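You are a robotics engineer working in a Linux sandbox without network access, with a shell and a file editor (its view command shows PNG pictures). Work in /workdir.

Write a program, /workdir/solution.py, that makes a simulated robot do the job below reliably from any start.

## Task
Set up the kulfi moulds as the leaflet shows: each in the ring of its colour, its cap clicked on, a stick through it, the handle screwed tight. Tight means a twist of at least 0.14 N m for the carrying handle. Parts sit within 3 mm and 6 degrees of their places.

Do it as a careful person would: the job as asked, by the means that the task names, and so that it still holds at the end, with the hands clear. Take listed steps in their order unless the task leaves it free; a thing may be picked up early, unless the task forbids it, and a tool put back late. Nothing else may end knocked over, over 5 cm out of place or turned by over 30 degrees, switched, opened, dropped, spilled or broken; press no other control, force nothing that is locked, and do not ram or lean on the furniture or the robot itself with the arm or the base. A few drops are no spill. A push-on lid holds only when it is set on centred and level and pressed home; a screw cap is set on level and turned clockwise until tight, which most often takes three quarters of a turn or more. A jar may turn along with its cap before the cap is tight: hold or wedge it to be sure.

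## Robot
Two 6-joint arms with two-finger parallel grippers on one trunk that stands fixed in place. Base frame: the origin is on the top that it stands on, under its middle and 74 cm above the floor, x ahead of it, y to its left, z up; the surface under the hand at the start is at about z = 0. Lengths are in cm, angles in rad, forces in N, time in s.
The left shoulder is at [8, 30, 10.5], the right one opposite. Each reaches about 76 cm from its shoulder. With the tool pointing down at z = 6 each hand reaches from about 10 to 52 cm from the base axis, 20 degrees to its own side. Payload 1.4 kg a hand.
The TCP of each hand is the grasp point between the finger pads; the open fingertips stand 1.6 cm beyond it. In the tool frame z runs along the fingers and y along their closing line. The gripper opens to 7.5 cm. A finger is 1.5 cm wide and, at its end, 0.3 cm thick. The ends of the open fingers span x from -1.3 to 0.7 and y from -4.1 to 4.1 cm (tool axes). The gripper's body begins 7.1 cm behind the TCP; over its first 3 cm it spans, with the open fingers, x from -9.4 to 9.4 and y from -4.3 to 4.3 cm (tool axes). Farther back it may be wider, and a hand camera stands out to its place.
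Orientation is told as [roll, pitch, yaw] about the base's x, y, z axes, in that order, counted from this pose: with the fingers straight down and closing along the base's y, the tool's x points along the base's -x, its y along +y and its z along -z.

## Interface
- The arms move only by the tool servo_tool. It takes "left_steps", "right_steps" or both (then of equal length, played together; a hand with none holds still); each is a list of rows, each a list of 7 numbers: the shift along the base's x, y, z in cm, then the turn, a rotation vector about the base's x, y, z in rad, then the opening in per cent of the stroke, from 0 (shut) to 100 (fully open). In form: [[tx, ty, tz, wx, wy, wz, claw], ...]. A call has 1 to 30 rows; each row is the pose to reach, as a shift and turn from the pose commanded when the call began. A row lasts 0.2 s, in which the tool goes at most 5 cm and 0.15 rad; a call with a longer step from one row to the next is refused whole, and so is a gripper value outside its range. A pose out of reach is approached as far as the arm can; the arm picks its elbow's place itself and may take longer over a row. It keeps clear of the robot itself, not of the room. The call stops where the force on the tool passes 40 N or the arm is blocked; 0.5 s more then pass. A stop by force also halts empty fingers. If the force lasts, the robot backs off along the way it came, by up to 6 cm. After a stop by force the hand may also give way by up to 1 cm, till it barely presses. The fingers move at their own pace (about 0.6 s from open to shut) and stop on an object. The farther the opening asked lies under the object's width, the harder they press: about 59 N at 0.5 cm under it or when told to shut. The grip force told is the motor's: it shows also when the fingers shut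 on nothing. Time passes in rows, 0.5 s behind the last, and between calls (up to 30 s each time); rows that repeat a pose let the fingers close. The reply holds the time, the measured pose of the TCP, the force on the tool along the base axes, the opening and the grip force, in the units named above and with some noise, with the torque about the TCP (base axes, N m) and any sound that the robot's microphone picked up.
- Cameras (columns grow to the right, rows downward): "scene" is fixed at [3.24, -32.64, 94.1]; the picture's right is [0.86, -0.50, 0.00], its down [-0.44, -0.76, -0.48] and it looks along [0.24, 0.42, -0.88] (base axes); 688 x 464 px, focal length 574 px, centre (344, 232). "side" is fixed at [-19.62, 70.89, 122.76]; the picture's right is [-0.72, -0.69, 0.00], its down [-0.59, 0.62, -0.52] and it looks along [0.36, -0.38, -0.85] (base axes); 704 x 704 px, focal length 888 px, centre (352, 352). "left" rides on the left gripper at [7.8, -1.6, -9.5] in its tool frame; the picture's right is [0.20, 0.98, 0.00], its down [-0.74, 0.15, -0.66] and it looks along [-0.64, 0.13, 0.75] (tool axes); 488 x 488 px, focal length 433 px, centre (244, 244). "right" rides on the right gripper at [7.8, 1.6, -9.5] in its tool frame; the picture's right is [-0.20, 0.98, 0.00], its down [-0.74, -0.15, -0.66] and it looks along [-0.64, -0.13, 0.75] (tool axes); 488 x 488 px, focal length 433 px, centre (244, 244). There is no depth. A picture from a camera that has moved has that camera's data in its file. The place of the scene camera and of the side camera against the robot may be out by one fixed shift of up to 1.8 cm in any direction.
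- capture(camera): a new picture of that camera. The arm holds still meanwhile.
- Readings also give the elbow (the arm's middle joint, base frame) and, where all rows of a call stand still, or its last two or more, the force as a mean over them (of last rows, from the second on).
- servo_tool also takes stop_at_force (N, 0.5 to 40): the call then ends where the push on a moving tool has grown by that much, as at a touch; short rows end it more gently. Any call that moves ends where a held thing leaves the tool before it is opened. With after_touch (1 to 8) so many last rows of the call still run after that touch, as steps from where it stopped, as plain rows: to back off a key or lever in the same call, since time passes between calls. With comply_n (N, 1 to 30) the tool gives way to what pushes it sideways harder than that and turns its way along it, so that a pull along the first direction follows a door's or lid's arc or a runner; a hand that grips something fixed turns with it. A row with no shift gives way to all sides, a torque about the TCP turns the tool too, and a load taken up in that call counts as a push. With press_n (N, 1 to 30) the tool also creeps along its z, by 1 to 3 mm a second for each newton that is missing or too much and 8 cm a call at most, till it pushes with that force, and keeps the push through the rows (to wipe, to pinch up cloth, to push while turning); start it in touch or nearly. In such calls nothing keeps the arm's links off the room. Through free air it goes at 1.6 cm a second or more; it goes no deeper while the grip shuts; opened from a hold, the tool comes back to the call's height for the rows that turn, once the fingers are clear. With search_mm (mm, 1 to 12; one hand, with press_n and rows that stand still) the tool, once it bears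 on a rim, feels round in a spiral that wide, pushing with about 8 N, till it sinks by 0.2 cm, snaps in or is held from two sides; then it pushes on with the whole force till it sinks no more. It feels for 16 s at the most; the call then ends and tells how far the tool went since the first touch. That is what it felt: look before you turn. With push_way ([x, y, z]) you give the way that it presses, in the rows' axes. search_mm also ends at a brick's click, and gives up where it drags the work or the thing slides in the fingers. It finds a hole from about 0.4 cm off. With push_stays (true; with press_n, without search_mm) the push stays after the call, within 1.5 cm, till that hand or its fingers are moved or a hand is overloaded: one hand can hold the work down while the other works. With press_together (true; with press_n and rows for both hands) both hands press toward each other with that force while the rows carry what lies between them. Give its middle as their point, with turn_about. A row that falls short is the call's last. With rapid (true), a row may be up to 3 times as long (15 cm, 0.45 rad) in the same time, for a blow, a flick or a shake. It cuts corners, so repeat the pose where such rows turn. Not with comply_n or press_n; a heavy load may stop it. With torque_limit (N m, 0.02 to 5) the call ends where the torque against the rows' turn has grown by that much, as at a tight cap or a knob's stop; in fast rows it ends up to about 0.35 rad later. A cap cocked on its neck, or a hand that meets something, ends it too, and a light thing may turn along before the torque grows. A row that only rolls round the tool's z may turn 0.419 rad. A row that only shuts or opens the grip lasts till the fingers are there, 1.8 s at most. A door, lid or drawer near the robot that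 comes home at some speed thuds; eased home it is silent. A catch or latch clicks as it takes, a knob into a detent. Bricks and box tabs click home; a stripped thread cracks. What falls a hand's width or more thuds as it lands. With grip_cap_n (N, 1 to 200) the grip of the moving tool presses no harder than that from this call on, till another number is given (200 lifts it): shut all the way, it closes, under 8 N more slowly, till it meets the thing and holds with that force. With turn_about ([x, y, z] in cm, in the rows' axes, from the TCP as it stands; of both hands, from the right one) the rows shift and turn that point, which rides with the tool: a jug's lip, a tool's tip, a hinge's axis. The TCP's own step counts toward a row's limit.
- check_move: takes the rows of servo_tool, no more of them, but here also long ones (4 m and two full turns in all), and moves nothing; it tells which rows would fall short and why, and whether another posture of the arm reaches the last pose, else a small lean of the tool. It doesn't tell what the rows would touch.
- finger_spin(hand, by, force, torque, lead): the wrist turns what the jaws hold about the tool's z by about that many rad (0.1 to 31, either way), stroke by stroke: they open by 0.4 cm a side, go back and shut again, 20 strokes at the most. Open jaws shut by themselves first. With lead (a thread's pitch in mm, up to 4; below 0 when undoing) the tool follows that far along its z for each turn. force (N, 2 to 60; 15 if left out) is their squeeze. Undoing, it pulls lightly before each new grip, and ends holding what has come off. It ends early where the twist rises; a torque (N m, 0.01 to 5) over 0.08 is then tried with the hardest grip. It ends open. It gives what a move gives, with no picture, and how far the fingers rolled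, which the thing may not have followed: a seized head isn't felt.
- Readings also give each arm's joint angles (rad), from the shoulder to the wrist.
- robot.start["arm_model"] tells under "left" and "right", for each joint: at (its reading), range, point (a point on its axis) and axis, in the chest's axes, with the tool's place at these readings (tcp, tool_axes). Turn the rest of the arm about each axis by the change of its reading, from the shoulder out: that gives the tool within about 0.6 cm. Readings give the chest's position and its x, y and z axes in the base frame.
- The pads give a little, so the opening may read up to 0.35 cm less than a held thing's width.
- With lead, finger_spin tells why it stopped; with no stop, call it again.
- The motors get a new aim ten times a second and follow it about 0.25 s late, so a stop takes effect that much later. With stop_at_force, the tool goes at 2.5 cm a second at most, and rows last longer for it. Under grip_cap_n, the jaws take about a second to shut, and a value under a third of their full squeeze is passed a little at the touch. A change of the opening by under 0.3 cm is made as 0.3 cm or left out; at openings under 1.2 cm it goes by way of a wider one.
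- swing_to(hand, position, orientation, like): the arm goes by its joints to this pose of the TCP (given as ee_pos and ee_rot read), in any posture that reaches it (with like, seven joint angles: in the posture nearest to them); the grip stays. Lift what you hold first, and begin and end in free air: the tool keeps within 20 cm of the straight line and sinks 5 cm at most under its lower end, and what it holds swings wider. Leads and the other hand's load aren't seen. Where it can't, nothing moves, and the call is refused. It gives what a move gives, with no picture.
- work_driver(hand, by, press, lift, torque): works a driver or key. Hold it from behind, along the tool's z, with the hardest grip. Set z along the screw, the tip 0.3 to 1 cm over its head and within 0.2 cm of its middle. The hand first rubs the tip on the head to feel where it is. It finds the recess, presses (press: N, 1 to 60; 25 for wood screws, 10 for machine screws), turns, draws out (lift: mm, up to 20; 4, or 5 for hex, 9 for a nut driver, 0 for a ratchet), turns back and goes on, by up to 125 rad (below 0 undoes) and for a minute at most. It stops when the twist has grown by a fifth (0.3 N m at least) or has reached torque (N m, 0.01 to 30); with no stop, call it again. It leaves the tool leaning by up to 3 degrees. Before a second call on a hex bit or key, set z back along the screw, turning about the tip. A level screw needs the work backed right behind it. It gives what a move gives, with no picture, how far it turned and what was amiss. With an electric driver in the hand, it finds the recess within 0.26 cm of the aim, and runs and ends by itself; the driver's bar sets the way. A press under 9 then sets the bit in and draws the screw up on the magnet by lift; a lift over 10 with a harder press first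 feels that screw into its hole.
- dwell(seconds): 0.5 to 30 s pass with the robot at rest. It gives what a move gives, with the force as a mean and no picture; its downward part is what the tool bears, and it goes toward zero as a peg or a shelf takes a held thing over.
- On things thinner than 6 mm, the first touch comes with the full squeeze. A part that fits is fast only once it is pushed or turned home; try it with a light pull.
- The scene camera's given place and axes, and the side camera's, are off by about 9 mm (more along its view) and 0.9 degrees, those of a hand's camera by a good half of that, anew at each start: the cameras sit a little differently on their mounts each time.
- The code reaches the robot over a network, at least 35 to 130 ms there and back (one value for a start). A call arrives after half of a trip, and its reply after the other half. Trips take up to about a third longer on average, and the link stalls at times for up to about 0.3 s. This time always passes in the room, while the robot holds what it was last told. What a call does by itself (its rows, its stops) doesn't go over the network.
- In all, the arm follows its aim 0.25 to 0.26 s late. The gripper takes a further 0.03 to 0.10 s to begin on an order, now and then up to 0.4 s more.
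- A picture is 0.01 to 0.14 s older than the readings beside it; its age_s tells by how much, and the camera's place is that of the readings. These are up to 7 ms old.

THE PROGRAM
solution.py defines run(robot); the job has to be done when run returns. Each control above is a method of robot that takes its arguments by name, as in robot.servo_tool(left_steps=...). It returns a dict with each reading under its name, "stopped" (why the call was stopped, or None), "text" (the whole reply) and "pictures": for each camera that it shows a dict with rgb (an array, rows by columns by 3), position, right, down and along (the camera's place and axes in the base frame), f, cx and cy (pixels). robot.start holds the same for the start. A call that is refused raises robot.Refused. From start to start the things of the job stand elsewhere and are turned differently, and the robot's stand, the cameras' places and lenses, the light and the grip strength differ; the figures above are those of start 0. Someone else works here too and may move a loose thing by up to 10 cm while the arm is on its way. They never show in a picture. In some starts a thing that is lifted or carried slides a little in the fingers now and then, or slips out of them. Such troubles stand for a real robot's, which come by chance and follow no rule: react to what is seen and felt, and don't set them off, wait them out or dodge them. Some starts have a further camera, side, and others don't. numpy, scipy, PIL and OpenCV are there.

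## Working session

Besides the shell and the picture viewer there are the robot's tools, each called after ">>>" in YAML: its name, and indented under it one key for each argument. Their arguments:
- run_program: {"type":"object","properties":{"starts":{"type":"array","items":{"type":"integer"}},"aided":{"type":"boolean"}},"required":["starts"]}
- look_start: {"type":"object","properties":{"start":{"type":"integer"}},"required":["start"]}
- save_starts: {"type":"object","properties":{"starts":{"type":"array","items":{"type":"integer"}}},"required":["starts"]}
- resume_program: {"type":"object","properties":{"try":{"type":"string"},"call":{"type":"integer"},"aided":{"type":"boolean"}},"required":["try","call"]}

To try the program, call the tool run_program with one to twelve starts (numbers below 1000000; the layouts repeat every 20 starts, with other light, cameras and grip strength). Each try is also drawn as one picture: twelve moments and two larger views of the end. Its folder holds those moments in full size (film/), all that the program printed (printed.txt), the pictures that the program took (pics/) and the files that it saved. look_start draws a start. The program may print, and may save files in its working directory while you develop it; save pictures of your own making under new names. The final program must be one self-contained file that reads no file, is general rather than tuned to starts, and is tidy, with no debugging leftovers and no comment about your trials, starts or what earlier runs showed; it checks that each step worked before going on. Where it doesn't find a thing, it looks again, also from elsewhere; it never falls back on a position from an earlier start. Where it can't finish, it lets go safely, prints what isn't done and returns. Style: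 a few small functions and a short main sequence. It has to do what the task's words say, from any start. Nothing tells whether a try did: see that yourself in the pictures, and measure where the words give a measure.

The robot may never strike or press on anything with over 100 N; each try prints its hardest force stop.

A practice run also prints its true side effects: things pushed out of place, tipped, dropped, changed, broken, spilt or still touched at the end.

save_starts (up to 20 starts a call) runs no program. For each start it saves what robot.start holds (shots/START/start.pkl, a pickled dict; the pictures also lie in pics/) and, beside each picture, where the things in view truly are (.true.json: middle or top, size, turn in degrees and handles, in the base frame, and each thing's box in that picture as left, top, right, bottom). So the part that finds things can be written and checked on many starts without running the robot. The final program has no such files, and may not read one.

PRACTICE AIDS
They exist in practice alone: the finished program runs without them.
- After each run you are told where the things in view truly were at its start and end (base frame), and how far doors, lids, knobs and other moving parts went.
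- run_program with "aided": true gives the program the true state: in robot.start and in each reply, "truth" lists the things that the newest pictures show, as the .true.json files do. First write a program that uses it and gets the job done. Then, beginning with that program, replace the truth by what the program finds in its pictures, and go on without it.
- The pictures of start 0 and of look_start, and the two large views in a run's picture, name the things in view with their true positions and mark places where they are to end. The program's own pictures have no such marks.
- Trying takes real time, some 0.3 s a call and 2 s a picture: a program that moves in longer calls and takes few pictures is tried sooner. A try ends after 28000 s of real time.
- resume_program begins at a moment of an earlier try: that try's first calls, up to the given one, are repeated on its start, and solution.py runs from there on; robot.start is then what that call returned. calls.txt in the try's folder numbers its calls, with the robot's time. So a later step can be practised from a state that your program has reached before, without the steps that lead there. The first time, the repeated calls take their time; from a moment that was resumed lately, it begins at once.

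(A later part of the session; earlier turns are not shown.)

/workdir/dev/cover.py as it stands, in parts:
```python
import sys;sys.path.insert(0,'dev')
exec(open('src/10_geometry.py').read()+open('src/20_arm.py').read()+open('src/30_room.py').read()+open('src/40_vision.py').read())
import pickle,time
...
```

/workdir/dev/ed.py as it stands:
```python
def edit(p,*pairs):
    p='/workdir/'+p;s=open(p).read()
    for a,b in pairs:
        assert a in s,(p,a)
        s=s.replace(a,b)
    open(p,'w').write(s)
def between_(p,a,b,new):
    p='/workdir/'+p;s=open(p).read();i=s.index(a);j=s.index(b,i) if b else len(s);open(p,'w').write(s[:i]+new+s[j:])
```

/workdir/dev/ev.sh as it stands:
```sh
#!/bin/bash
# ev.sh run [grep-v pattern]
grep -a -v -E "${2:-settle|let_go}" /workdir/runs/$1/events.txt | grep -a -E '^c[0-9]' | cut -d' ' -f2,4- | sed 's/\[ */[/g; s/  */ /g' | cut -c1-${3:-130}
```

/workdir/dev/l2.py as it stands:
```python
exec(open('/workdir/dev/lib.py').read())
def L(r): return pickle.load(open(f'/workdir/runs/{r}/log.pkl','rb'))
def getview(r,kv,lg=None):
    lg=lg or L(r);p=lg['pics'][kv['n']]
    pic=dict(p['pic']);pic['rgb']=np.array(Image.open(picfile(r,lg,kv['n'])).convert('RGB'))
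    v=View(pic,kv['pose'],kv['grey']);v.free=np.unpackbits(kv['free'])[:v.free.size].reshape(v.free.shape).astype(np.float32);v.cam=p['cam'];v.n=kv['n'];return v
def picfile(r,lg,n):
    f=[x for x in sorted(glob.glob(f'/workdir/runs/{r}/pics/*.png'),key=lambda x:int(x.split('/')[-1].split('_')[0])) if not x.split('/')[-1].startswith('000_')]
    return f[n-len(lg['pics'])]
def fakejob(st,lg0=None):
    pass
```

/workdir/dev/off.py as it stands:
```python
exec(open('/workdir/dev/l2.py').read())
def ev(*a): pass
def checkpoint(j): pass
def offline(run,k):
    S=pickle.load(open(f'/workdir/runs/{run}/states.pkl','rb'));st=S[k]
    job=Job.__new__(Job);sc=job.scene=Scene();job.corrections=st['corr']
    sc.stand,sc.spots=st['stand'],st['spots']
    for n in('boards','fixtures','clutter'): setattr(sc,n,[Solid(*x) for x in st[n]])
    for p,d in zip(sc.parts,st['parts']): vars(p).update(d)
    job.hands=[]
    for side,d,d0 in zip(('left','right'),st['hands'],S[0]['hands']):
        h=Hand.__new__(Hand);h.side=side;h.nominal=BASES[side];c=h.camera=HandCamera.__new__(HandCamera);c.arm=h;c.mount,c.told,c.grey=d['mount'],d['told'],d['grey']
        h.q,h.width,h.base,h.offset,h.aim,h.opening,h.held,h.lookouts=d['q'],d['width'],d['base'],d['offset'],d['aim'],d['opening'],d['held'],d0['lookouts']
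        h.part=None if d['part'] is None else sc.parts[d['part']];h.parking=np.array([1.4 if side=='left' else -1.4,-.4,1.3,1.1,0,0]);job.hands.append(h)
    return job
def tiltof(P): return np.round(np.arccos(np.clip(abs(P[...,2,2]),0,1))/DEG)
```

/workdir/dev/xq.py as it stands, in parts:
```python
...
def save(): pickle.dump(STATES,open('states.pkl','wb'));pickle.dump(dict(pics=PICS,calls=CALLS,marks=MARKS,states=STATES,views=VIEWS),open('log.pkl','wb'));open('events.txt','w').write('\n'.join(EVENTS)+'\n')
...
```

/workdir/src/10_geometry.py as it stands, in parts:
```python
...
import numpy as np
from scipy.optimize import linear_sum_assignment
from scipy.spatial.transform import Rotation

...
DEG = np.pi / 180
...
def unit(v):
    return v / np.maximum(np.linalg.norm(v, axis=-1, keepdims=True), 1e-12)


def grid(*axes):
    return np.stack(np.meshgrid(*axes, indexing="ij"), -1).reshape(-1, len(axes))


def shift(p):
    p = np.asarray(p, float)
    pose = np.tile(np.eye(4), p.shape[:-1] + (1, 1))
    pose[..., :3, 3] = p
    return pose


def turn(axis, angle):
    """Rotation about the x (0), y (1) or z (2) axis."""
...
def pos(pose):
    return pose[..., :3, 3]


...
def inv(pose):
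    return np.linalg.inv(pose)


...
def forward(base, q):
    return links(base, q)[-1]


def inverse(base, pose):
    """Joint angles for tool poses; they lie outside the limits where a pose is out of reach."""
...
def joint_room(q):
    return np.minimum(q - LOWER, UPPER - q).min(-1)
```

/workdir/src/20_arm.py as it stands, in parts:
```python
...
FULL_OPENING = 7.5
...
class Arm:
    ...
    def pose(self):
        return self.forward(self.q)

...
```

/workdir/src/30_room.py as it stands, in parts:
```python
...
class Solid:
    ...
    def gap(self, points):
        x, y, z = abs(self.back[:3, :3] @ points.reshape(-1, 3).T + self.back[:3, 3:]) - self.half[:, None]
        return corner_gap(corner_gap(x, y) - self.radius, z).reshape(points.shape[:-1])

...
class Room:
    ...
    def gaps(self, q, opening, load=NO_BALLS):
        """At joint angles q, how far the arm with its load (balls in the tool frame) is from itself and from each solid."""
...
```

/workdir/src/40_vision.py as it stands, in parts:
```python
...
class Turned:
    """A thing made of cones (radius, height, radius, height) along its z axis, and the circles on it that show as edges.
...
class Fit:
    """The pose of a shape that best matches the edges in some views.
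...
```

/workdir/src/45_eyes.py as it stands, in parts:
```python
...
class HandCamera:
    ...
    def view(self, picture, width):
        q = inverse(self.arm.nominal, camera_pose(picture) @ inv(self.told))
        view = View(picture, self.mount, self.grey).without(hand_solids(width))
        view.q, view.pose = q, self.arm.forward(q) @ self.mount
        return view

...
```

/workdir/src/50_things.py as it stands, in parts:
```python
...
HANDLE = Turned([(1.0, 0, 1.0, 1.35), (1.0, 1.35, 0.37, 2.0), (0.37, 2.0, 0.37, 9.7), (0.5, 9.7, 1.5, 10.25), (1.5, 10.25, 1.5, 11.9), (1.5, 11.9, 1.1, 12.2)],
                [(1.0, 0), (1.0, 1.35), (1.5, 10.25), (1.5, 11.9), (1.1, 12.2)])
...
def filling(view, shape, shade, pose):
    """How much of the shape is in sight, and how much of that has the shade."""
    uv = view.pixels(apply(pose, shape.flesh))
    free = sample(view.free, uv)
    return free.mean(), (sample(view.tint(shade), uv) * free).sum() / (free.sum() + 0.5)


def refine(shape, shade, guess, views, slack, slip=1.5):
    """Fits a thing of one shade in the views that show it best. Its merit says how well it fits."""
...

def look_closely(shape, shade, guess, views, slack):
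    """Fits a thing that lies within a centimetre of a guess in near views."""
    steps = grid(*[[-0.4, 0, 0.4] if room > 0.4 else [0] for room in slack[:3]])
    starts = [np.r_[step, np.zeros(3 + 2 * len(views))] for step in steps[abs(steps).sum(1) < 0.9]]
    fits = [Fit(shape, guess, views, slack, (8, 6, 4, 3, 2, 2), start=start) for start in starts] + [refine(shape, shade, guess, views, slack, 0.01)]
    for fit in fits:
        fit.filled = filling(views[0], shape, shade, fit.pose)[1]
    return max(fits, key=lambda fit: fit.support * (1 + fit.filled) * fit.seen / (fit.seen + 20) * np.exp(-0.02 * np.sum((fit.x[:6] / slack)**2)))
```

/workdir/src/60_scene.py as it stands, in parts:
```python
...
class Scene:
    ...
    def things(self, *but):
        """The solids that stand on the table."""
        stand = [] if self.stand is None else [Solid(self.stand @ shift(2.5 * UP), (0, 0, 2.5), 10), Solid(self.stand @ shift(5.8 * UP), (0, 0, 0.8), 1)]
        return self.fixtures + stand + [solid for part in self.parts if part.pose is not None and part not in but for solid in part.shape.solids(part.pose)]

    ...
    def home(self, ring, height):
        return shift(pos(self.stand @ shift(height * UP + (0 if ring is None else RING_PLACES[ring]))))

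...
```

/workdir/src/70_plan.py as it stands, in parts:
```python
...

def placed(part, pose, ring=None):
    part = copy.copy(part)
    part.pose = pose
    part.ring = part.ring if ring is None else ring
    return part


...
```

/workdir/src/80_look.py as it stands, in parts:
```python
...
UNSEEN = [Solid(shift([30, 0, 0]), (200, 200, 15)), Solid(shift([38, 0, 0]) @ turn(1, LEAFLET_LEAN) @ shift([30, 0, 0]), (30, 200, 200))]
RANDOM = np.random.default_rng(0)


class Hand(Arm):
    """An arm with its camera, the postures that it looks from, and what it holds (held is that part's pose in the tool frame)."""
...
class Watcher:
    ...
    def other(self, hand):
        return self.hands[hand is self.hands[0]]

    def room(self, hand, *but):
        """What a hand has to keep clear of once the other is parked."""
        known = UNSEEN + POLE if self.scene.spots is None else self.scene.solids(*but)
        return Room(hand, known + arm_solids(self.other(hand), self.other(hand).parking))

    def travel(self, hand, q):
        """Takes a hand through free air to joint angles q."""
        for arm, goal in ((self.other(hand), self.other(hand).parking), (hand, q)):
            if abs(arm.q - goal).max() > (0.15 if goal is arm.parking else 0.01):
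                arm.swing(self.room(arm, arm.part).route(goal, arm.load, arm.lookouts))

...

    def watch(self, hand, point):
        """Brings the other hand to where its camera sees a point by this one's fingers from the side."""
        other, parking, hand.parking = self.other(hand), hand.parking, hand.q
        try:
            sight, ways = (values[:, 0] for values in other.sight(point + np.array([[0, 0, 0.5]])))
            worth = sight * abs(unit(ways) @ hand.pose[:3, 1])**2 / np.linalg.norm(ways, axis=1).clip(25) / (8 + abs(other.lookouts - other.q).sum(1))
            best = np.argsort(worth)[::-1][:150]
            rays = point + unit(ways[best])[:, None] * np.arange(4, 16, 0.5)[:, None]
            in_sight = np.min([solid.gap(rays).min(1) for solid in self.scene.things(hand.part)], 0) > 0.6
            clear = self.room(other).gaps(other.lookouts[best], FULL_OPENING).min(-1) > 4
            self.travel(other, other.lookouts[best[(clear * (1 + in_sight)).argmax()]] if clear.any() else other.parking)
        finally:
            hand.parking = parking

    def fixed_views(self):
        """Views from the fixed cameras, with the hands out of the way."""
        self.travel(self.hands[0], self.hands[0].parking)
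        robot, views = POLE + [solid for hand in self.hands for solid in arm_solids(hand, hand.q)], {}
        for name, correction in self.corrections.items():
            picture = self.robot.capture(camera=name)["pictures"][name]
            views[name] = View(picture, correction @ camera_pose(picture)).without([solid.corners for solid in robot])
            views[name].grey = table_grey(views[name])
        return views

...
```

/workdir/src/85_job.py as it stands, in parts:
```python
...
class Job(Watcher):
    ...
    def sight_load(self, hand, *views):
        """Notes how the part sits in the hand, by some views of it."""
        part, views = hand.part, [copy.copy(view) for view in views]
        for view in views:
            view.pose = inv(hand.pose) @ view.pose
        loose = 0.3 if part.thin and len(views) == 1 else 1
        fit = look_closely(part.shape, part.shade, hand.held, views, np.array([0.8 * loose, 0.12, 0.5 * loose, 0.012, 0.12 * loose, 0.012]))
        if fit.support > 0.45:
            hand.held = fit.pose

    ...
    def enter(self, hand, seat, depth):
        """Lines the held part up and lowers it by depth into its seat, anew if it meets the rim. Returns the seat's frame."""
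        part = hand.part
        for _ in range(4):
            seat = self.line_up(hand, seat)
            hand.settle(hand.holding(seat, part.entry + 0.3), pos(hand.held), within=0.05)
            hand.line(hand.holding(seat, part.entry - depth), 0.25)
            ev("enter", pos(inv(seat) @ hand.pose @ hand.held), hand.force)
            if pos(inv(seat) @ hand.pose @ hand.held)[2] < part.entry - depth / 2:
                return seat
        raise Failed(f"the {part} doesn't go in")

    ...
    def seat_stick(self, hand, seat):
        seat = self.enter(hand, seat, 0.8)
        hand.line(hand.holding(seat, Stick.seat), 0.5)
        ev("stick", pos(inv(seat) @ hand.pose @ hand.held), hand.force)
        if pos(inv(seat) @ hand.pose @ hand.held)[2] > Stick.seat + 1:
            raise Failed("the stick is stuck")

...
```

View /workdir/v/m.png

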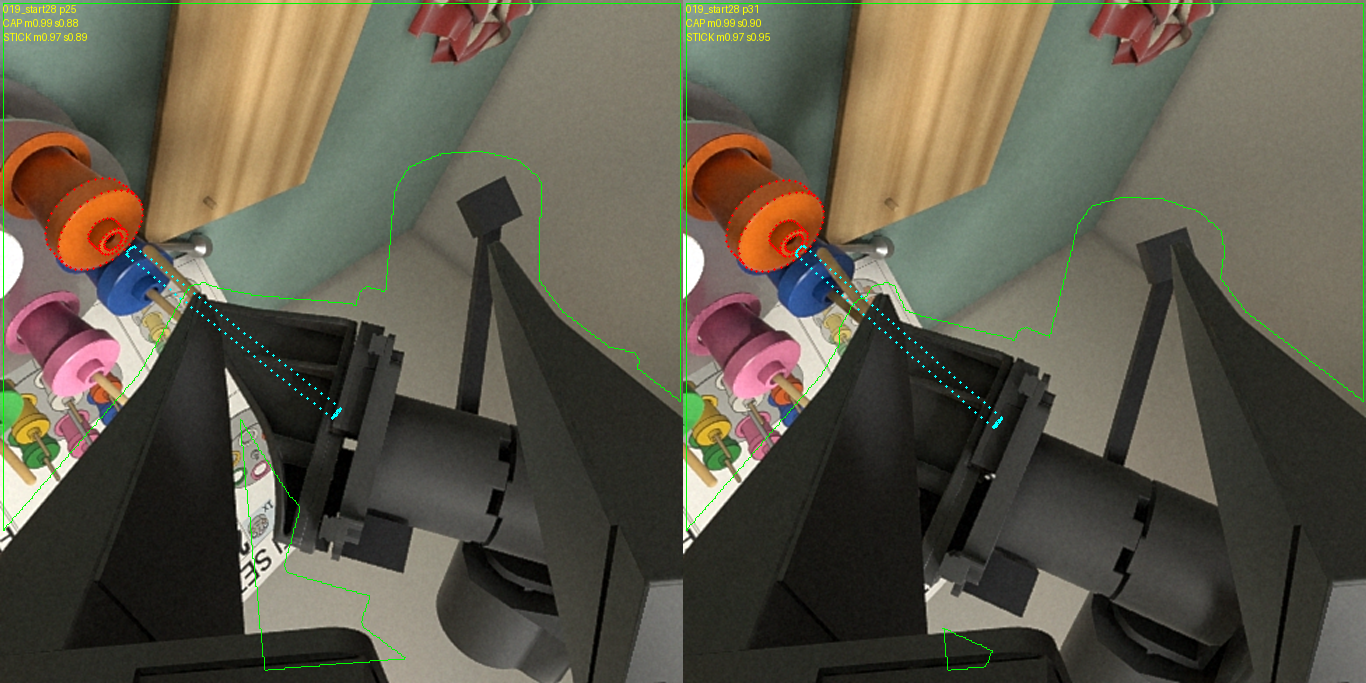

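```bash
cd /workdir && python3 - <<'E'
exec(open('dev/ed.py').read())
between_('src/50_things.py','def look_closely',None,'''def look_closely(shape, shade, guess, views, slack):
    """Fits a thing that lies within a centimetre of a guess in near views."""
    steps = grid(*[0.35 * np.arange(-int(room / 0.35), int(room / 0.35) + 1) for room in slack[:3]])
    starts = [np.r_[step, np.zeros(3 + 2 * len(views))] for step in steps[np.linalg.norm(steps / slack[:3], axis=1) < 1.01]]
    fits = [Fit(shape, guess, views, slack, (8, 6, 4, 3, 2, 2), start=start) for start in starts]
    fits += [refine(shape, shade, guess, views, slack)] if len(views) == 1 else []
    for fit in fits:
        fit.filled = np.mean([filling(view, shape, shade, fit.pose)[1] for view in views])
    return max(fits, key=lambda fit: fit.support * (1 + fit.filled) * fit.seen / (fit.seen + 20) * np.exp(-0.02 * np.sum((fit.x[:6] / slack)**2)))
''')
between_('src/80_look.py','    def watch(self','    def fixed_views','''    def face(self, hand, point, rating, *but):
        """Takes a hand to a clear, near view of a point; rating gives the cost of each way of looking. Tells whether there is one."""
        cameras = shift(point) @ CLOSE_UPS
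        q = hand.inverse(cameras @ inv(hand.camera.mount))
        ways = pos(cameras) - point
        costs = rating(unit(ways)) + np.linalg.norm(ways, axis=1) / 15 + 0.15 * abs(q - hand.q).sum(1) + 0.3 * (q[:, 4:]**2).sum(1)
        best = np.argsort(np.where(joint_room(q) > 0.08, costs, np.inf))[:min(400, (joint_room(q) > 0.08).sum())]
        best = best[self.room(hand).gaps(q[best], FULL_OPENING).min(-1) > 3]
        if len(best):
            rays = point + unit(ways[best])[:, None] * np.arange(3, 16, 0.5)[:, None]
            hidden = 1 - np.min([solid.gap(rays).min(1) for solid in self.scene.things(*but)], 0).clip(0, 1)
            self.travel(hand, q[best[(costs[best] + 3 * hidden).argmin()]])
        return len(best) > 0

    def watch(self, hand, point):
        """Brings the other hand to where its camera sees a point by this one's fingers from the side."""
        parking, hand.parking = hand.parking, hand.q
        try:
            self.face(self.other(hand), point, lambda ways: 4 * (1 - (ways @ hand.pose[:3, 1])**2), hand.part)
        finally:
            hand.parking = parking

''')
edit('src/80_look.py',('RANDOM = np.random.default_rng(0)\n','''RANDOM = np.random.default_rng(0)
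CLOSE_UPS = np.array([turn(2, heading * DEG) @ turn(1, (90 + dip) * DEG) @ turn(2, (90 + spin) * DEG) @ shift([0, 0.2 * distance, -distance])
                      for heading, dip, spin, distance in grid(np.arange(0, 360, 12), [5, 15, 25, 35, 45], [-40, -20, 0, 20, 40], [22, 26, 31, 37])])
'''))
edit('src/85_job.py',('np.array([0.8 * loose, 0.12, 0.5 * loose,','np.array([1.1 * loose, 0.12, 0.75 * loose,'),
('''            if pos(inv(seat) @ hand.pose @ hand.held)[2] < part.entry - depth / 2:''','''            if pos(inv(seat) @ hand.pose @ hand.held)[2] < part.entry - max(depth / 2, depth - 0.55):'''),
('seat = self.enter(hand, seat, 0.8)','seat = self.enter(hand, seat, 1.9)'))
edit('src/10_geometry.py',('from scipy.optimize import linear_sum_assignment\n',''))
edit('src/70_plan.py',('''def placed(part, pose, ring=None):
    part = copy.copy(part)
    part.pose = pose
    part.ring = part.ring if ring is None else ring
''','''def placed(part, pose):
    part = copy.copy(part)
    part.pose = pose
'''))
E
./mk.sh dev/w2.py dev/w3.py && python3 - <<'E'
exec(open('/workdir/dev/off.py').read())
import time
job=offline('019_start28',3)
print([ (h.side,h.q) for h in job.hands])
h=job.hands[0];h.q=np.array([0.03,-0.21,1.73,1.41,-0.49,0.99])
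def tr(hand,q):
    c=hand.forward(q)@hand.camera.mount;print(hand.side,q,pos(c),pos(hand.forward(q)))
job.travel=tr
t=time.time();job.watch(h,pos(job.scene.home(2,11.6)));print(time.time()-t,h.pose[:3,1],pos(job.scene.home(2,11.6)))
E
```

```text
[('left', array([ 0.09, -0.18,  1.86,  1.  , -0.46,  0.64])), ('right', array([0.98, 0.07, 1.79, 0.01, 0.18, 0.83]))]
right [ 1.22  0.09  1.85  0.29 -0.22  0.88] [10.29  9.13 17.83] [21.86 14.51 16.68]
0.023561954498291016 [ 0.86  0.51 -0.01] [32.27 22.58 11.6 ]
```

>>> resume_program:
  try: "018_start28"
  call: 448
  aided: true

```text
start 28: the program ran to its end; ended at 1348 s after 370 calls; force stops 0; side effects: none; picture: runs/020_start28/film.png
truly, at the start (base frame, cm): kulfi stand middle [33.0, 21.0, 3.3], turned -90.0 degrees; yellow kulfi mould middle [25.5, 37.2, 5.3], turned -31.0 degrees; bamboo stick middle [40.7, 1.5, 7.7], turned 90.0 degrees; green kulfi mould middle [20.0, 56.4, 5.3], turned 5.0 degrees; bamboo stick middle [40.7, -3.5, 7.7], turned 90.0 degrees; pink kulfi mould middle [36.9, 37.2, 5.3], turned 118.0 degrees; bamboo stick middle [40.7, -8.5, 7.7], turned 90.0 degrees; blue kulfi mould middle [42.5, 50.2, 5.3], turned -7.0 degrees; bamboo stick middle [44.7, 1.5, 7.7], turned 90.0 degrees; orange kulfi mould middle [16.3, 33.1, 4.4], turned 165.0 degrees; bamboo stick middle [44.7, -3.5, 7.7], turned 90.0 degrees; white kulfi mould middle [29.4, 53.8, 5.3], turned -81.0 degrees; bamboo stick middle [44.7, -8.5, 7.7], turned 90.0 degrees; yellow mould cap middle [3.9, -9.8, 1.0], turned 38.0 degrees; green mould cap middle [33.1, -13.5, 1.9], turned 130.0 degrees; pink mould cap middle [17.4, -2.7, 1.8], turned 100.0 degrees
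truly, at the end (base frame, cm): kulfi stand middle [38.1, 19.1, 3.3], turned -91.0 degrees; yellow kulfi mould middle [38.1, 12.2, 5.1], turned -92.0 degrees; bamboo stick middle [44.2, 15.7, 7.8], turned 92.0 degrees; green kulfi mould middle [44.2, 15.5, 5.1], turned -54.0 degrees; bamboo stick middle [38.3, 26.1, 7.9], turned 91.0 degrees; pink kulfi mould middle [44.3, 22.5, 5.1], turned 99.0 degrees; bamboo stick middle [38.2, 12.1, 7.8], turned 90.0 degrees; blue kulfi mould middle [38.2, 26.1, 5.1], turned -45.0 degrees; bamboo stick middle [44.2, 22.4, 7.9], turned 150.0 degrees; orange kulfi mould middle [32.2, 22.7, 5.1], turned 155.0 degrees; bamboo stick middle [32.3, 22.7, 7.9], turned 92.0 degrees; white kulfi mould middle [32.0, 15.8, 5.1], turned -162.0 degrees; bamboo stick middle [32.1, 15.7, 7.9], turned 91.0 degrees; yellow mould cap middle [38.1, 12.2, 9.7], turned -63.0 degrees; green mould cap middle [44.2, 15.5, 9.7], turned -141.0 degrees; pink mould cap middle [44.3, 22.5, 9.7], turned -77.0 degrees
Trying again: the handle isn't where it was
Trying again: the handle isn't where it was
Trying again: the handle isn't where it was
94 pics 370 calls 1348 s; not done: ['handle']
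Traceback (most recent call last):
  File "solution.py", line 1715, in run
    try: work(robot)
         ~~~~^^^^^^^
  File "solution.py", line 1793, in work
    for parts in(job.scene.moulds,job.scene.caps,job.scene.sticks,[job.scene.handle]): job.install(parts)
                                                                                       ~~~~~~~~~~~^^^^^^^
  File "solution.py", line 1655, in install
    raise Failed(f"not every {type(parts[0]).__name__.lower()} could be put in its place")
<run_path>.Failed: not every handle could be put in its place
```

```bash
cd /workdir && dev/ev.sh 020_start28 'settle|let_go|fit CAP|spot|IN_HOLDER' 130 | uniq | head -150
```

```text
p-1 MOVE 0 call 448 green stick left 2.1 False 0.2
p1 .take green stick left cost 2.1 tilt 36 w 0.51 held [-0.42 0. 6.15]
p2 fit STICK wood f0.97 s0.93 n32 [-0.17 -0.02 0.02] [-0.1 -1.1 0. ]
p2 .find_seat [-0.28 0.24 1.3 1.19 -0.24 0.35] tilt 28
p4 fit STICK wood f0.98 s0.85 n62 [0.04 0. -0.18] [-0.1 -0.9 0. ]
p4 miss [-0.13 0.31 12.01] [-0.73 0.13]
p6 fit STICK wood f0.93 s0.83 n68 [0.45 -0.04 0.39] [0.2 0.8 -0.1]
p6 miss [-0.09 0.11 10.49] [0.97 -0.5 ]
p8 fit STICK wood f0.97 s0.87 n62 [-0.4 -0.02 -0.41] [-0.1 -0.6 0.1]
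p8 miss [-0.01 -0.03 11.9 ] [-0.22 0.3 ]
p8 enter [-0.07 0.08 8.57] [2.6 -0.6 2. ]
p8 stick [-0.06 -0.14 7.52] [1.5 -0.2 1.8]
p8 MOVE 1 call 488 pink stick left 1.7 False 0.1
p10 .take pink stick left cost 1.7 tilt 21 w 0.48 held [-0.47 0. 7.11]
p11 fit STICK wood f0.98 s0.91 n34 [-0.15 0.01 -0.19] [-0.3 -1.8 0.1]
p11 .find_seat [-0.18 0.27 1.21 1.33 -0.03 -0.03] tilt 22
p13 fit STICK wood f0.97 s0.81 n65 [0.16 -0.07 -0.42] [0.2 0.3 -0.1]
p13 miss [-0.53 0.16 11.86] [1.33 0.6 ]
p15 fit STICK wood f0.90 s0.85 n65 [-0.01 0.05 -0.02] [-0. 0.1 0. ]
p15 miss [0.03 0.08 11.1 ] [0.59 -0.33]
p15 enter [-0. -0.07 8.59] [2.3 0.1 1.2]
p15 stick [-0.05 0.03 7.46] [4.3 -0.4 1.5]
p15 MOVE 2 call 522 blue stick left 2.0 False 0.1
p17 .take blue stick left cost 2.0 tilt 35 w 0.51 held [-0.57 0. 6.02]
p18 fit STICK wood f0.96 s0.86 n30 [-0.09 -0. 0.25] [-0.1 0.4 0.1]
p18 .find_seat [0.14 -0.22 1.81 1.1 -0.5 0.7 ] tilt 38
p20 fit STICK wood f0.97 s0.88 n59 [0.08 -0.01 -0.4 ] [-0. -2.1 0. ]
p20 miss [-0.34 0.41 12.12] [-1.8 1.04]
p22 fit STICK wood f0.96 s0.86 n58 [-0.04 -0.05 -0.01] [0.1 -0.2 -0.1]
p22 miss [-0.01 -0.02 11.33] [-0.05 0.19]
p22 enter [0.01 0.01 8.45] [2.3 -0.1 0.6]
p22 stick [-0.04 0.02 7.58] [2.6 0.7 1.2]
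p22 MOVE 3 call 558 orange stick left 1.2 False 0.1
p24 .take orange stick left cost 1.2 tilt 30 w 0.48 held [-0.52 0. 6.56]
p25 fit STICK wood f0.96 s0.81 n34 [0.17 0.01 -0.18] [-0.6 -0.9 0.3]
p25 .find_seat [0.02 -0.22 1.75 1.39 -0.49 0.98] tilt 30
p27 fit STICK wood f0.96 s0.77 n61 [0.23 -0.09 -0.87] [0.2 0.4 -0.1]
p27 miss [-0.23 0.71 12.15] [-0.11 -0.28]
p29 fit STICK wood f0.95 s0.76 n61 [0.04 -0.01 -0.07] [0.1 -0.5 -0.1]
p29 miss [0.01 0.13 11.38] [-0.21 0.53]
p31 fit STICK wood f0.97 s0.73 n59 [-0. 0. -0.02] [0.2 2.7 -0.2]
p31 miss [0.09 0.02 11.46] [1.41 -1.49]
p31 enter [-0.13 0.06 8.37] [2.3 0.9 0.9]
p31 stick [-0.14 0.09 7.3 ] [0.6 0.4 0.3]
p31 MOVE 4 call 603 yellow stick left 0.9 False 0.1
p33 .take yellow stick left cost 0.9 tilt 30 w 0.48 held [-0.57 0. 6.82]
p34 fit STICK wood f0.98 s0.84 n34 [-0.01 0. -0.15] [-0.2 -0.4 0.1]
p34 .find_seat [-0.53 -0.04 1.61 1.11 0.05 -0.18] tilt 29
p36 fit STICK wood f0.96 s0.84 n64 [0.15 -0.06 -0.54] [0.1 0.6 -0.1]
p36 miss [-0.26 0.49 12.02] [0.73 -0.48]
p38 fit STICK wood f0.96 s0.84 n68 [0.19 0.03 0.26] [0.1 0.7 -0.1]
p38 miss [0.07 0.07 10.88] [0.86 -0.24]
p38 enter [0.09 0.05 8.32] [2.2 -0.6 1.3]
p38 stick [0.04 0.12 7.49] [2.9 -0.8 1.3]
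p38 MOVE 5 call 640 white stick left 0.8 False 0.0
p40 .take white stick left cost 0.8 tilt 37 w 0.48 held [-0.6 0. 6.06]
p41 fit STICK wood f0.82 s0.88 n32 [0.06 0.01 0.01] [-0.1 -0.9 0.1]
p41 .find_seat [-0.36 -0.43 1.98 1.01 -0.24 0.25] tilt 37
p43 fit STICK wood f0.93 s0.82 n59 [0.21 -0.07 -0.72] [-0.1 -0.8 0. ]
p43 miss [-0.41 0.54 11.91] [-0.72 0.14]
p45 fit STICK wood f0.95 s0.82 n59 [-0.01 0.01 0.01] [0.2 0.2 -0.1]
p45 miss [-0.02 0.01 11.28] [0.34 0.05]
p45 enter [-0.09 0.15 8.5 ] [1.7 -0.6 1.6]
p45 stick [-0.06 -0.1 7.51] [2.3 -1. 0.5]
p53 search handle 8 0.53 
p53 MOVE 6 call 679 handle left 16.7 [24. 51.22 0.9 ] 0.4
p54 fit HANDLE white f0.94 s0.73 n102 [-0.1 -1.02 0.67] [-3.8 1.7 2.3]
p55 fit HANDLE white f0.85 s0.50 n149 [-0.07 0.15 0.06] [0.2 -0.1 0.1]
p55 search handle 1 0.35 
p55 FAILED the handle isn't where it was
p63 search handle 8 0.55 
p63 MOVE 7 call 706 handle left 16.1 [24. 51.22 0.9 ] 0.4
p64 fit HANDLE white f0.94 s0.70 n98 [-0.07 -0.96 0.53] [-3.1 1.4 2.5]
p65 fit HANDLE white f0.87 s0.49 n148 [-0.06 0.1 0.06] [0.6 -0.2 -0.2]
p65 search handle 1 0.22 
p65 FAILED the handle isn't where it was
p73 search handle 8 0.56 
p73 MOVE 8 call 728 handle left 9.9 [34.31 53.53 1.87] 2.3
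p74 fit HANDLE white f0.93 s0.57 n127 [0.04 -0.66 0.21] [-1.4 0.6 -0.7]
p75 fit HANDLE white f0.94 s0.57 n150 [-0.16 0.35 0.02] [-0.6 0.3 1. ]
p75 .take handle left cost 9.9 tilt 10 w 0.7 held [0.94 0. 6.48]
p76 fit HANDLE white f0.94 s0.56 n68 [-0. -0.07 -0.04] [0. -2.3 -0.2]
p76 MOVE 9 call 766 handle left 2.8 [8. 55.22 0. ] 0.6
p77 fit HANDLE white f0.93 s0.73 n86 [-0.75 -0.99 0.56] [-2.1 2. 0.4]
p78 fit HANDLE white f0.93 s0.55 n126 [0.1 0.04 -0.15] [0.9 -0.9 0.1]
p78 .take handle left cost 2.8 tilt 35 w 0.66 held [0.45 0. 6.56]
p79 fit HANDLE white f0.92 s0.26 n66 [0.29 -0.05 0.26] [0.2 1.9 0.3]
p79 MOVE 10 call 785 handle left 2.1 False 0.0
p80 fit HANDLE white f0.00 s0.13 n105 [0.46 0.04 0.54] [0.1 0.1 0. ]
p80 search handle 1 0.24 
p80 FAILED the handle isn't where it was
p88 search handle 8 0.32 
p90 search handle 10 0.26 
p91 search handle 11 0.26 
p93 FAILED not every handle could be put in its place
p93 Traceback (most recent call last):
p93 cpu 23
```

```bash
cd /workdir && python3 dev/vm.py 0.9 3 020_start28 54 55 75 76 77 78 79 80 6
```

```text
(no output)
```

View /workdir/v/m.png

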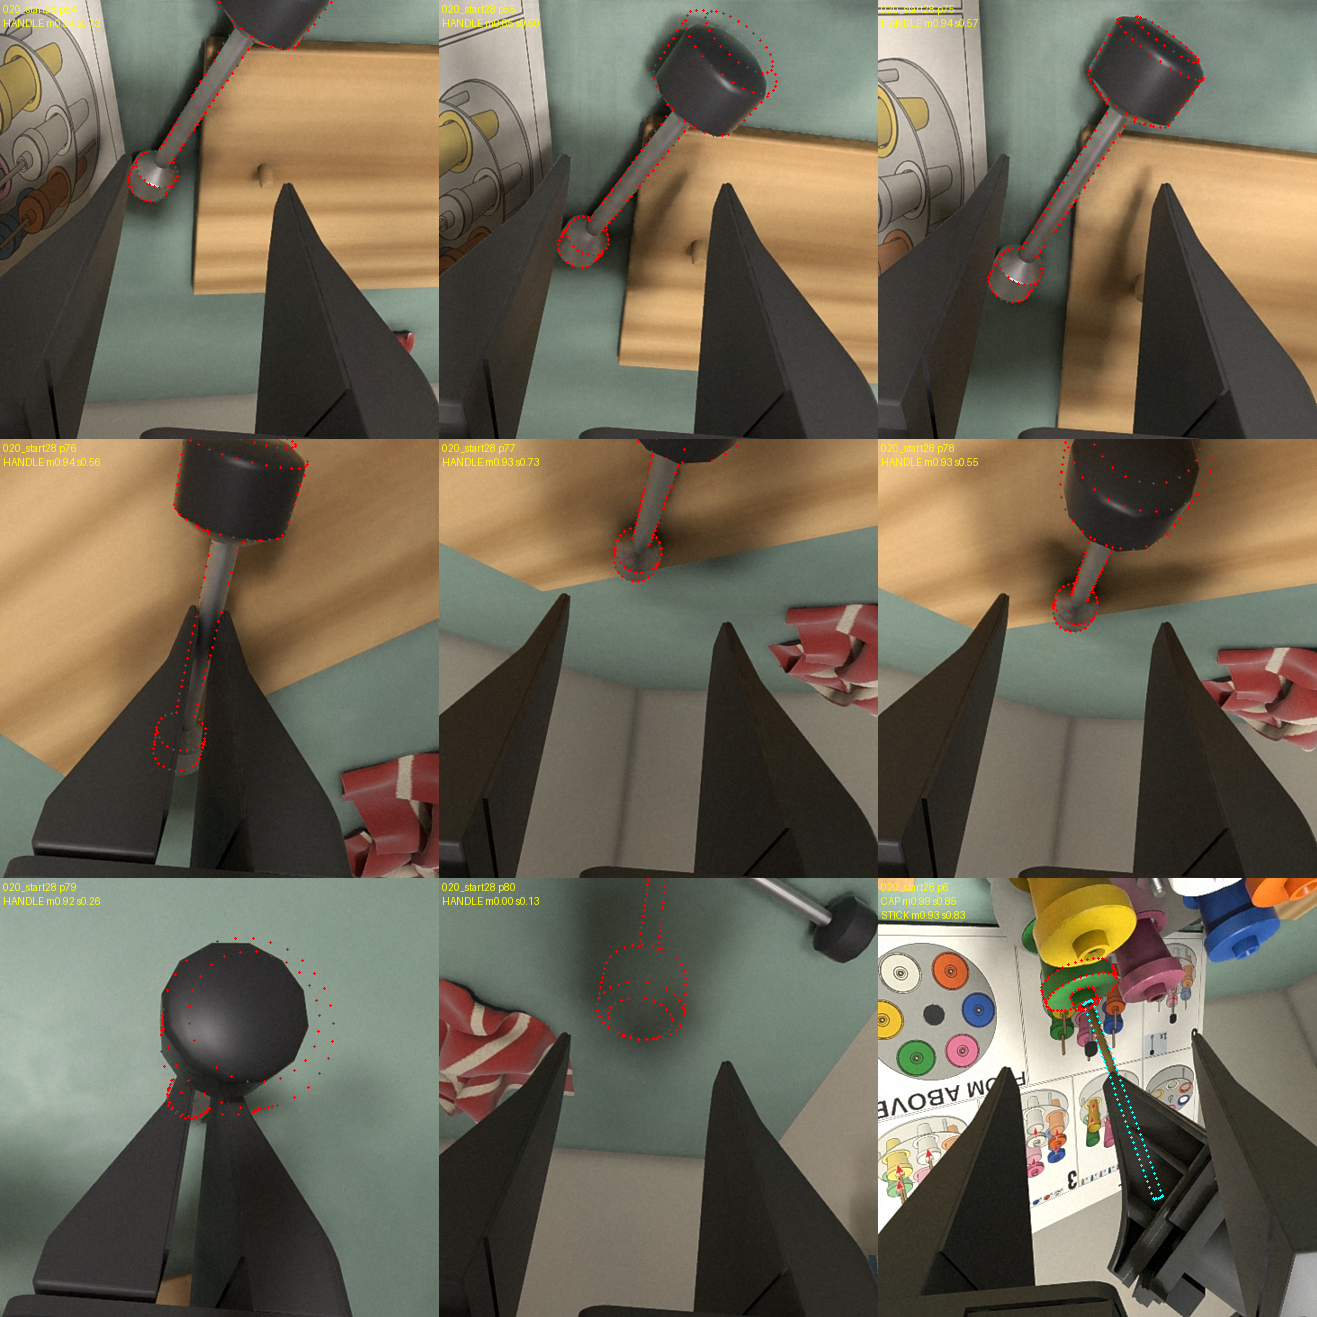

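```bash
cd /workdir && python3 - <<'E'
exec(open('/workdir/dev/l2.py').read())
r='020_start28';lg=L(r)
out=Image.new('RGB',(1400,1000))
def crop(n,box,k,at):
    im=Image.open(picfile(r,lg,n)).convert('RGB').crop(box);a=np.array(im)/255.;im=Image.fromarray((a**.6*255).astype('uint8'))
    out.paste(im.resize((int(im.size[0]*k),int(im.size[1]*k)),Image.BICUBIC),at)
crop(75,(100,0,380,350),2.2,(0,0));crop(76,(170,0,360,200),2.2,(620,0));crop(80,(330,0,488,110),2.2,(1045,0));crop(55,(110,0,380,310),1.8,(620,445));crop(78,(180,0,370,220),1.5,(1110,445))
out.save('v/m.png')
E
```

```text
(no output)
```

View /workdir/v/m.png

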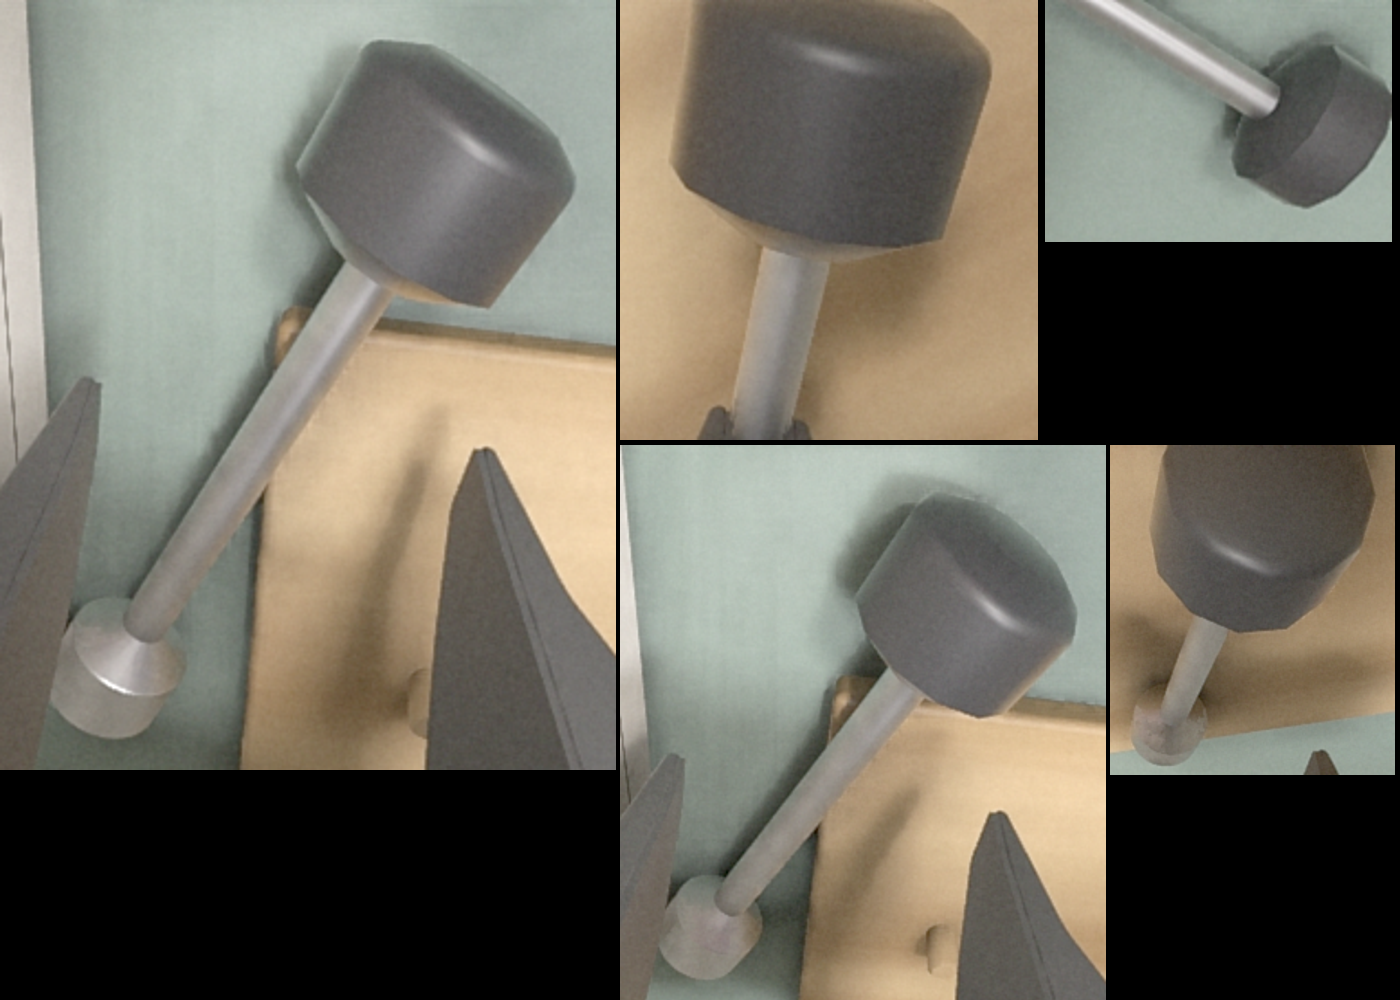

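```bash
cd /workdir && cat > dev/h4.py <<'E'
exec(open('/workdir/dev/off.py').read())
r='020_start28';lg=L(r);job=offline(r,8);h=job.hands[0]
M={m['view']['n']:m for m in lg['marks'] if m['shape']=='HANDLE'}
views={}
for n in list(range(46,54))+list(range(56,64))+list(range(66,74))+[54,55,64,65,74,75]:
    p=lg['pics'][n];hh=job.hands[p['cam']=='right'];pic=dict(p['pic']);pic['rgb']=np.array(Image.open(picfile(r,lg,n)).convert('RGB'))
    v=hh.camera.view(pic,p['read'][p['cam']+'_grip_width']);g=M[75]['pose']
    a,b=filling(v,HANDLE,'white',g)
    if a>.5 and b>.6: views[n]=v;print(n,round(a,2),round(b,2),np.linalg.norm(pos(v.pose)-pos(g)).round())
def shape(p):
    a,b,c,d,e,f,g,hh,i,j=p
    return Turned([(a,0,a,b),(a,b,d,c),(d,c,d,e),(d+.1,e,g,f),(g,f,g,hh),(g,hh,i,j)],[(a,0),(a,b),(g,f),(g,hh,-1,0),(i,j,-1,0)])
V=list(views.values())
p=np.array([1.0,1.35,2.0,.37,9.7,10.25,1.48,11.8,1.15,12.1])
def score(p,st=None):
    S=shape(p);f=Fit(S,G,V,(.5,.5,.3,.05,.05,.05),(5,4,3,2,2),3,st)
    fs=[Fit(S,f.pose,[v],(.3,.3,.3,.03,.03,.03),(5,3,2,2)) for v in V if np.linalg.norm(pos(v.pose)-pos(G))<33]
    return f.support+np.mean([x.support for x in fs]),f,fs
G=M[75]['pose'];best,f,fs=score(p);print(best)
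for step in(.16,.08,.04):
  for rep in range(2):
    dirs=list(np.eye(10))+[np.r_[0,0,0,0,np.ones(2),0,1,0,1],np.r_[np.zeros(7),1,0,1],p/6]
    for k,d in enumerate(dirs):
        d=d*step*(.3 if k in(0,3,6) else 1)
        for s in(1,-1):
            sc,ff,ffs=score(p+s*d)
            if sc>best: best,p,f,fs=sc,p+s*d,ff,ffs;G=f.pose;break
    print(step,round(best,3),p.round(2),pos(f.pose),f.pose[:3,2],[round(x.support,2) for x in fs],flush=True)
E
time python3 dev/h4.py
```

```text
48 1.0 0.8 53.0
50 0.69 0.66 46.0
56 1.0 0.64 49.0
59 1.0 0.83 56.0
66 1.0 0.67 49.0
69 1.0 0.81 45.0
54 0.85 0.82 21.0
55 1.0 0.93 20.0
64 0.88 0.82 21.0
65 1.0 0.92 20.0
74 0.95 0.85 21.0
75 1.0 0.94 19.0
1.0530932887286446
0.16 1.271 [ 0.95  1.35  1.84  0.42  9.7  10.09  1.53 11.8   1.15 12.1 ] [49.6  42.18  1.15] [-0.41 -0.91  0.04] [np.float64(0.68), np.float64(0.62), np.float64(0.64), np.float64(0.64), np.float64(0.64), np.float64(0.61)]
0.16 1.282 [ 0.95  1.35  1.84  0.42  9.86 10.09  1.58 11.8   1.15 12.1 ] [49.57 42.23  1.1 ] [-0.42 -0.91  0.03] [np.float64(0.63), np.float64(0.66), np.float64(0.66), np.float64(0.66), np.float64(0.67), np.float64(0.66)]
0.08 1.321 [ 0.98  1.27  1.84  0.42  9.86 10.09  1.58 11.8   1.15 12.1 ] [49.57 42.21  1.06] [-0.42 -0.91  0.03] [np.float64(0.72), np.float64(0.67), np.float64(0.72), np.float64(0.7), np.float64(0.67), np.float64(0.66)]
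0.08 1.321 [ 0.98  1.27  1.84  0.42  9.86 10.09  1.58 11.8   1.15 12.1 ] [49.57 42.21  1.06] [-0.42 -0.91  0.03] [np.float64(0.72), np.float64(0.67), np.float64(0.72), np.float64(0.7), np.float64(0.67), np.float64(0.66)]
0.04 1.324 [ 0.98  1.27  1.84  0.42  9.86 10.09  1.58 11.8   1.11 12.1 ] [49.59 42.18  1.08] [-0.42 -0.91  0.03] [np.float64(0.72), np.float64(0.67), np.float64(0.72), np.float64(0.7), np.float64(0.68), np.float64(0.67)]
0.04 1.324 [ 0.98  1.27  1.84  0.42  9.86 10.09  1.58 11.8   1.11 12.1 ] [49.59 42.18  1.08] [-0.42 -0.91  0.03] [np.float64(0.72), np.float64(0.67), np.float64(0.72), np.float64(0.7), np.float64(0.68), np.float64(0.67)]
real	0m13.490s
user	0m25.934s
sys	0m0.064s
```

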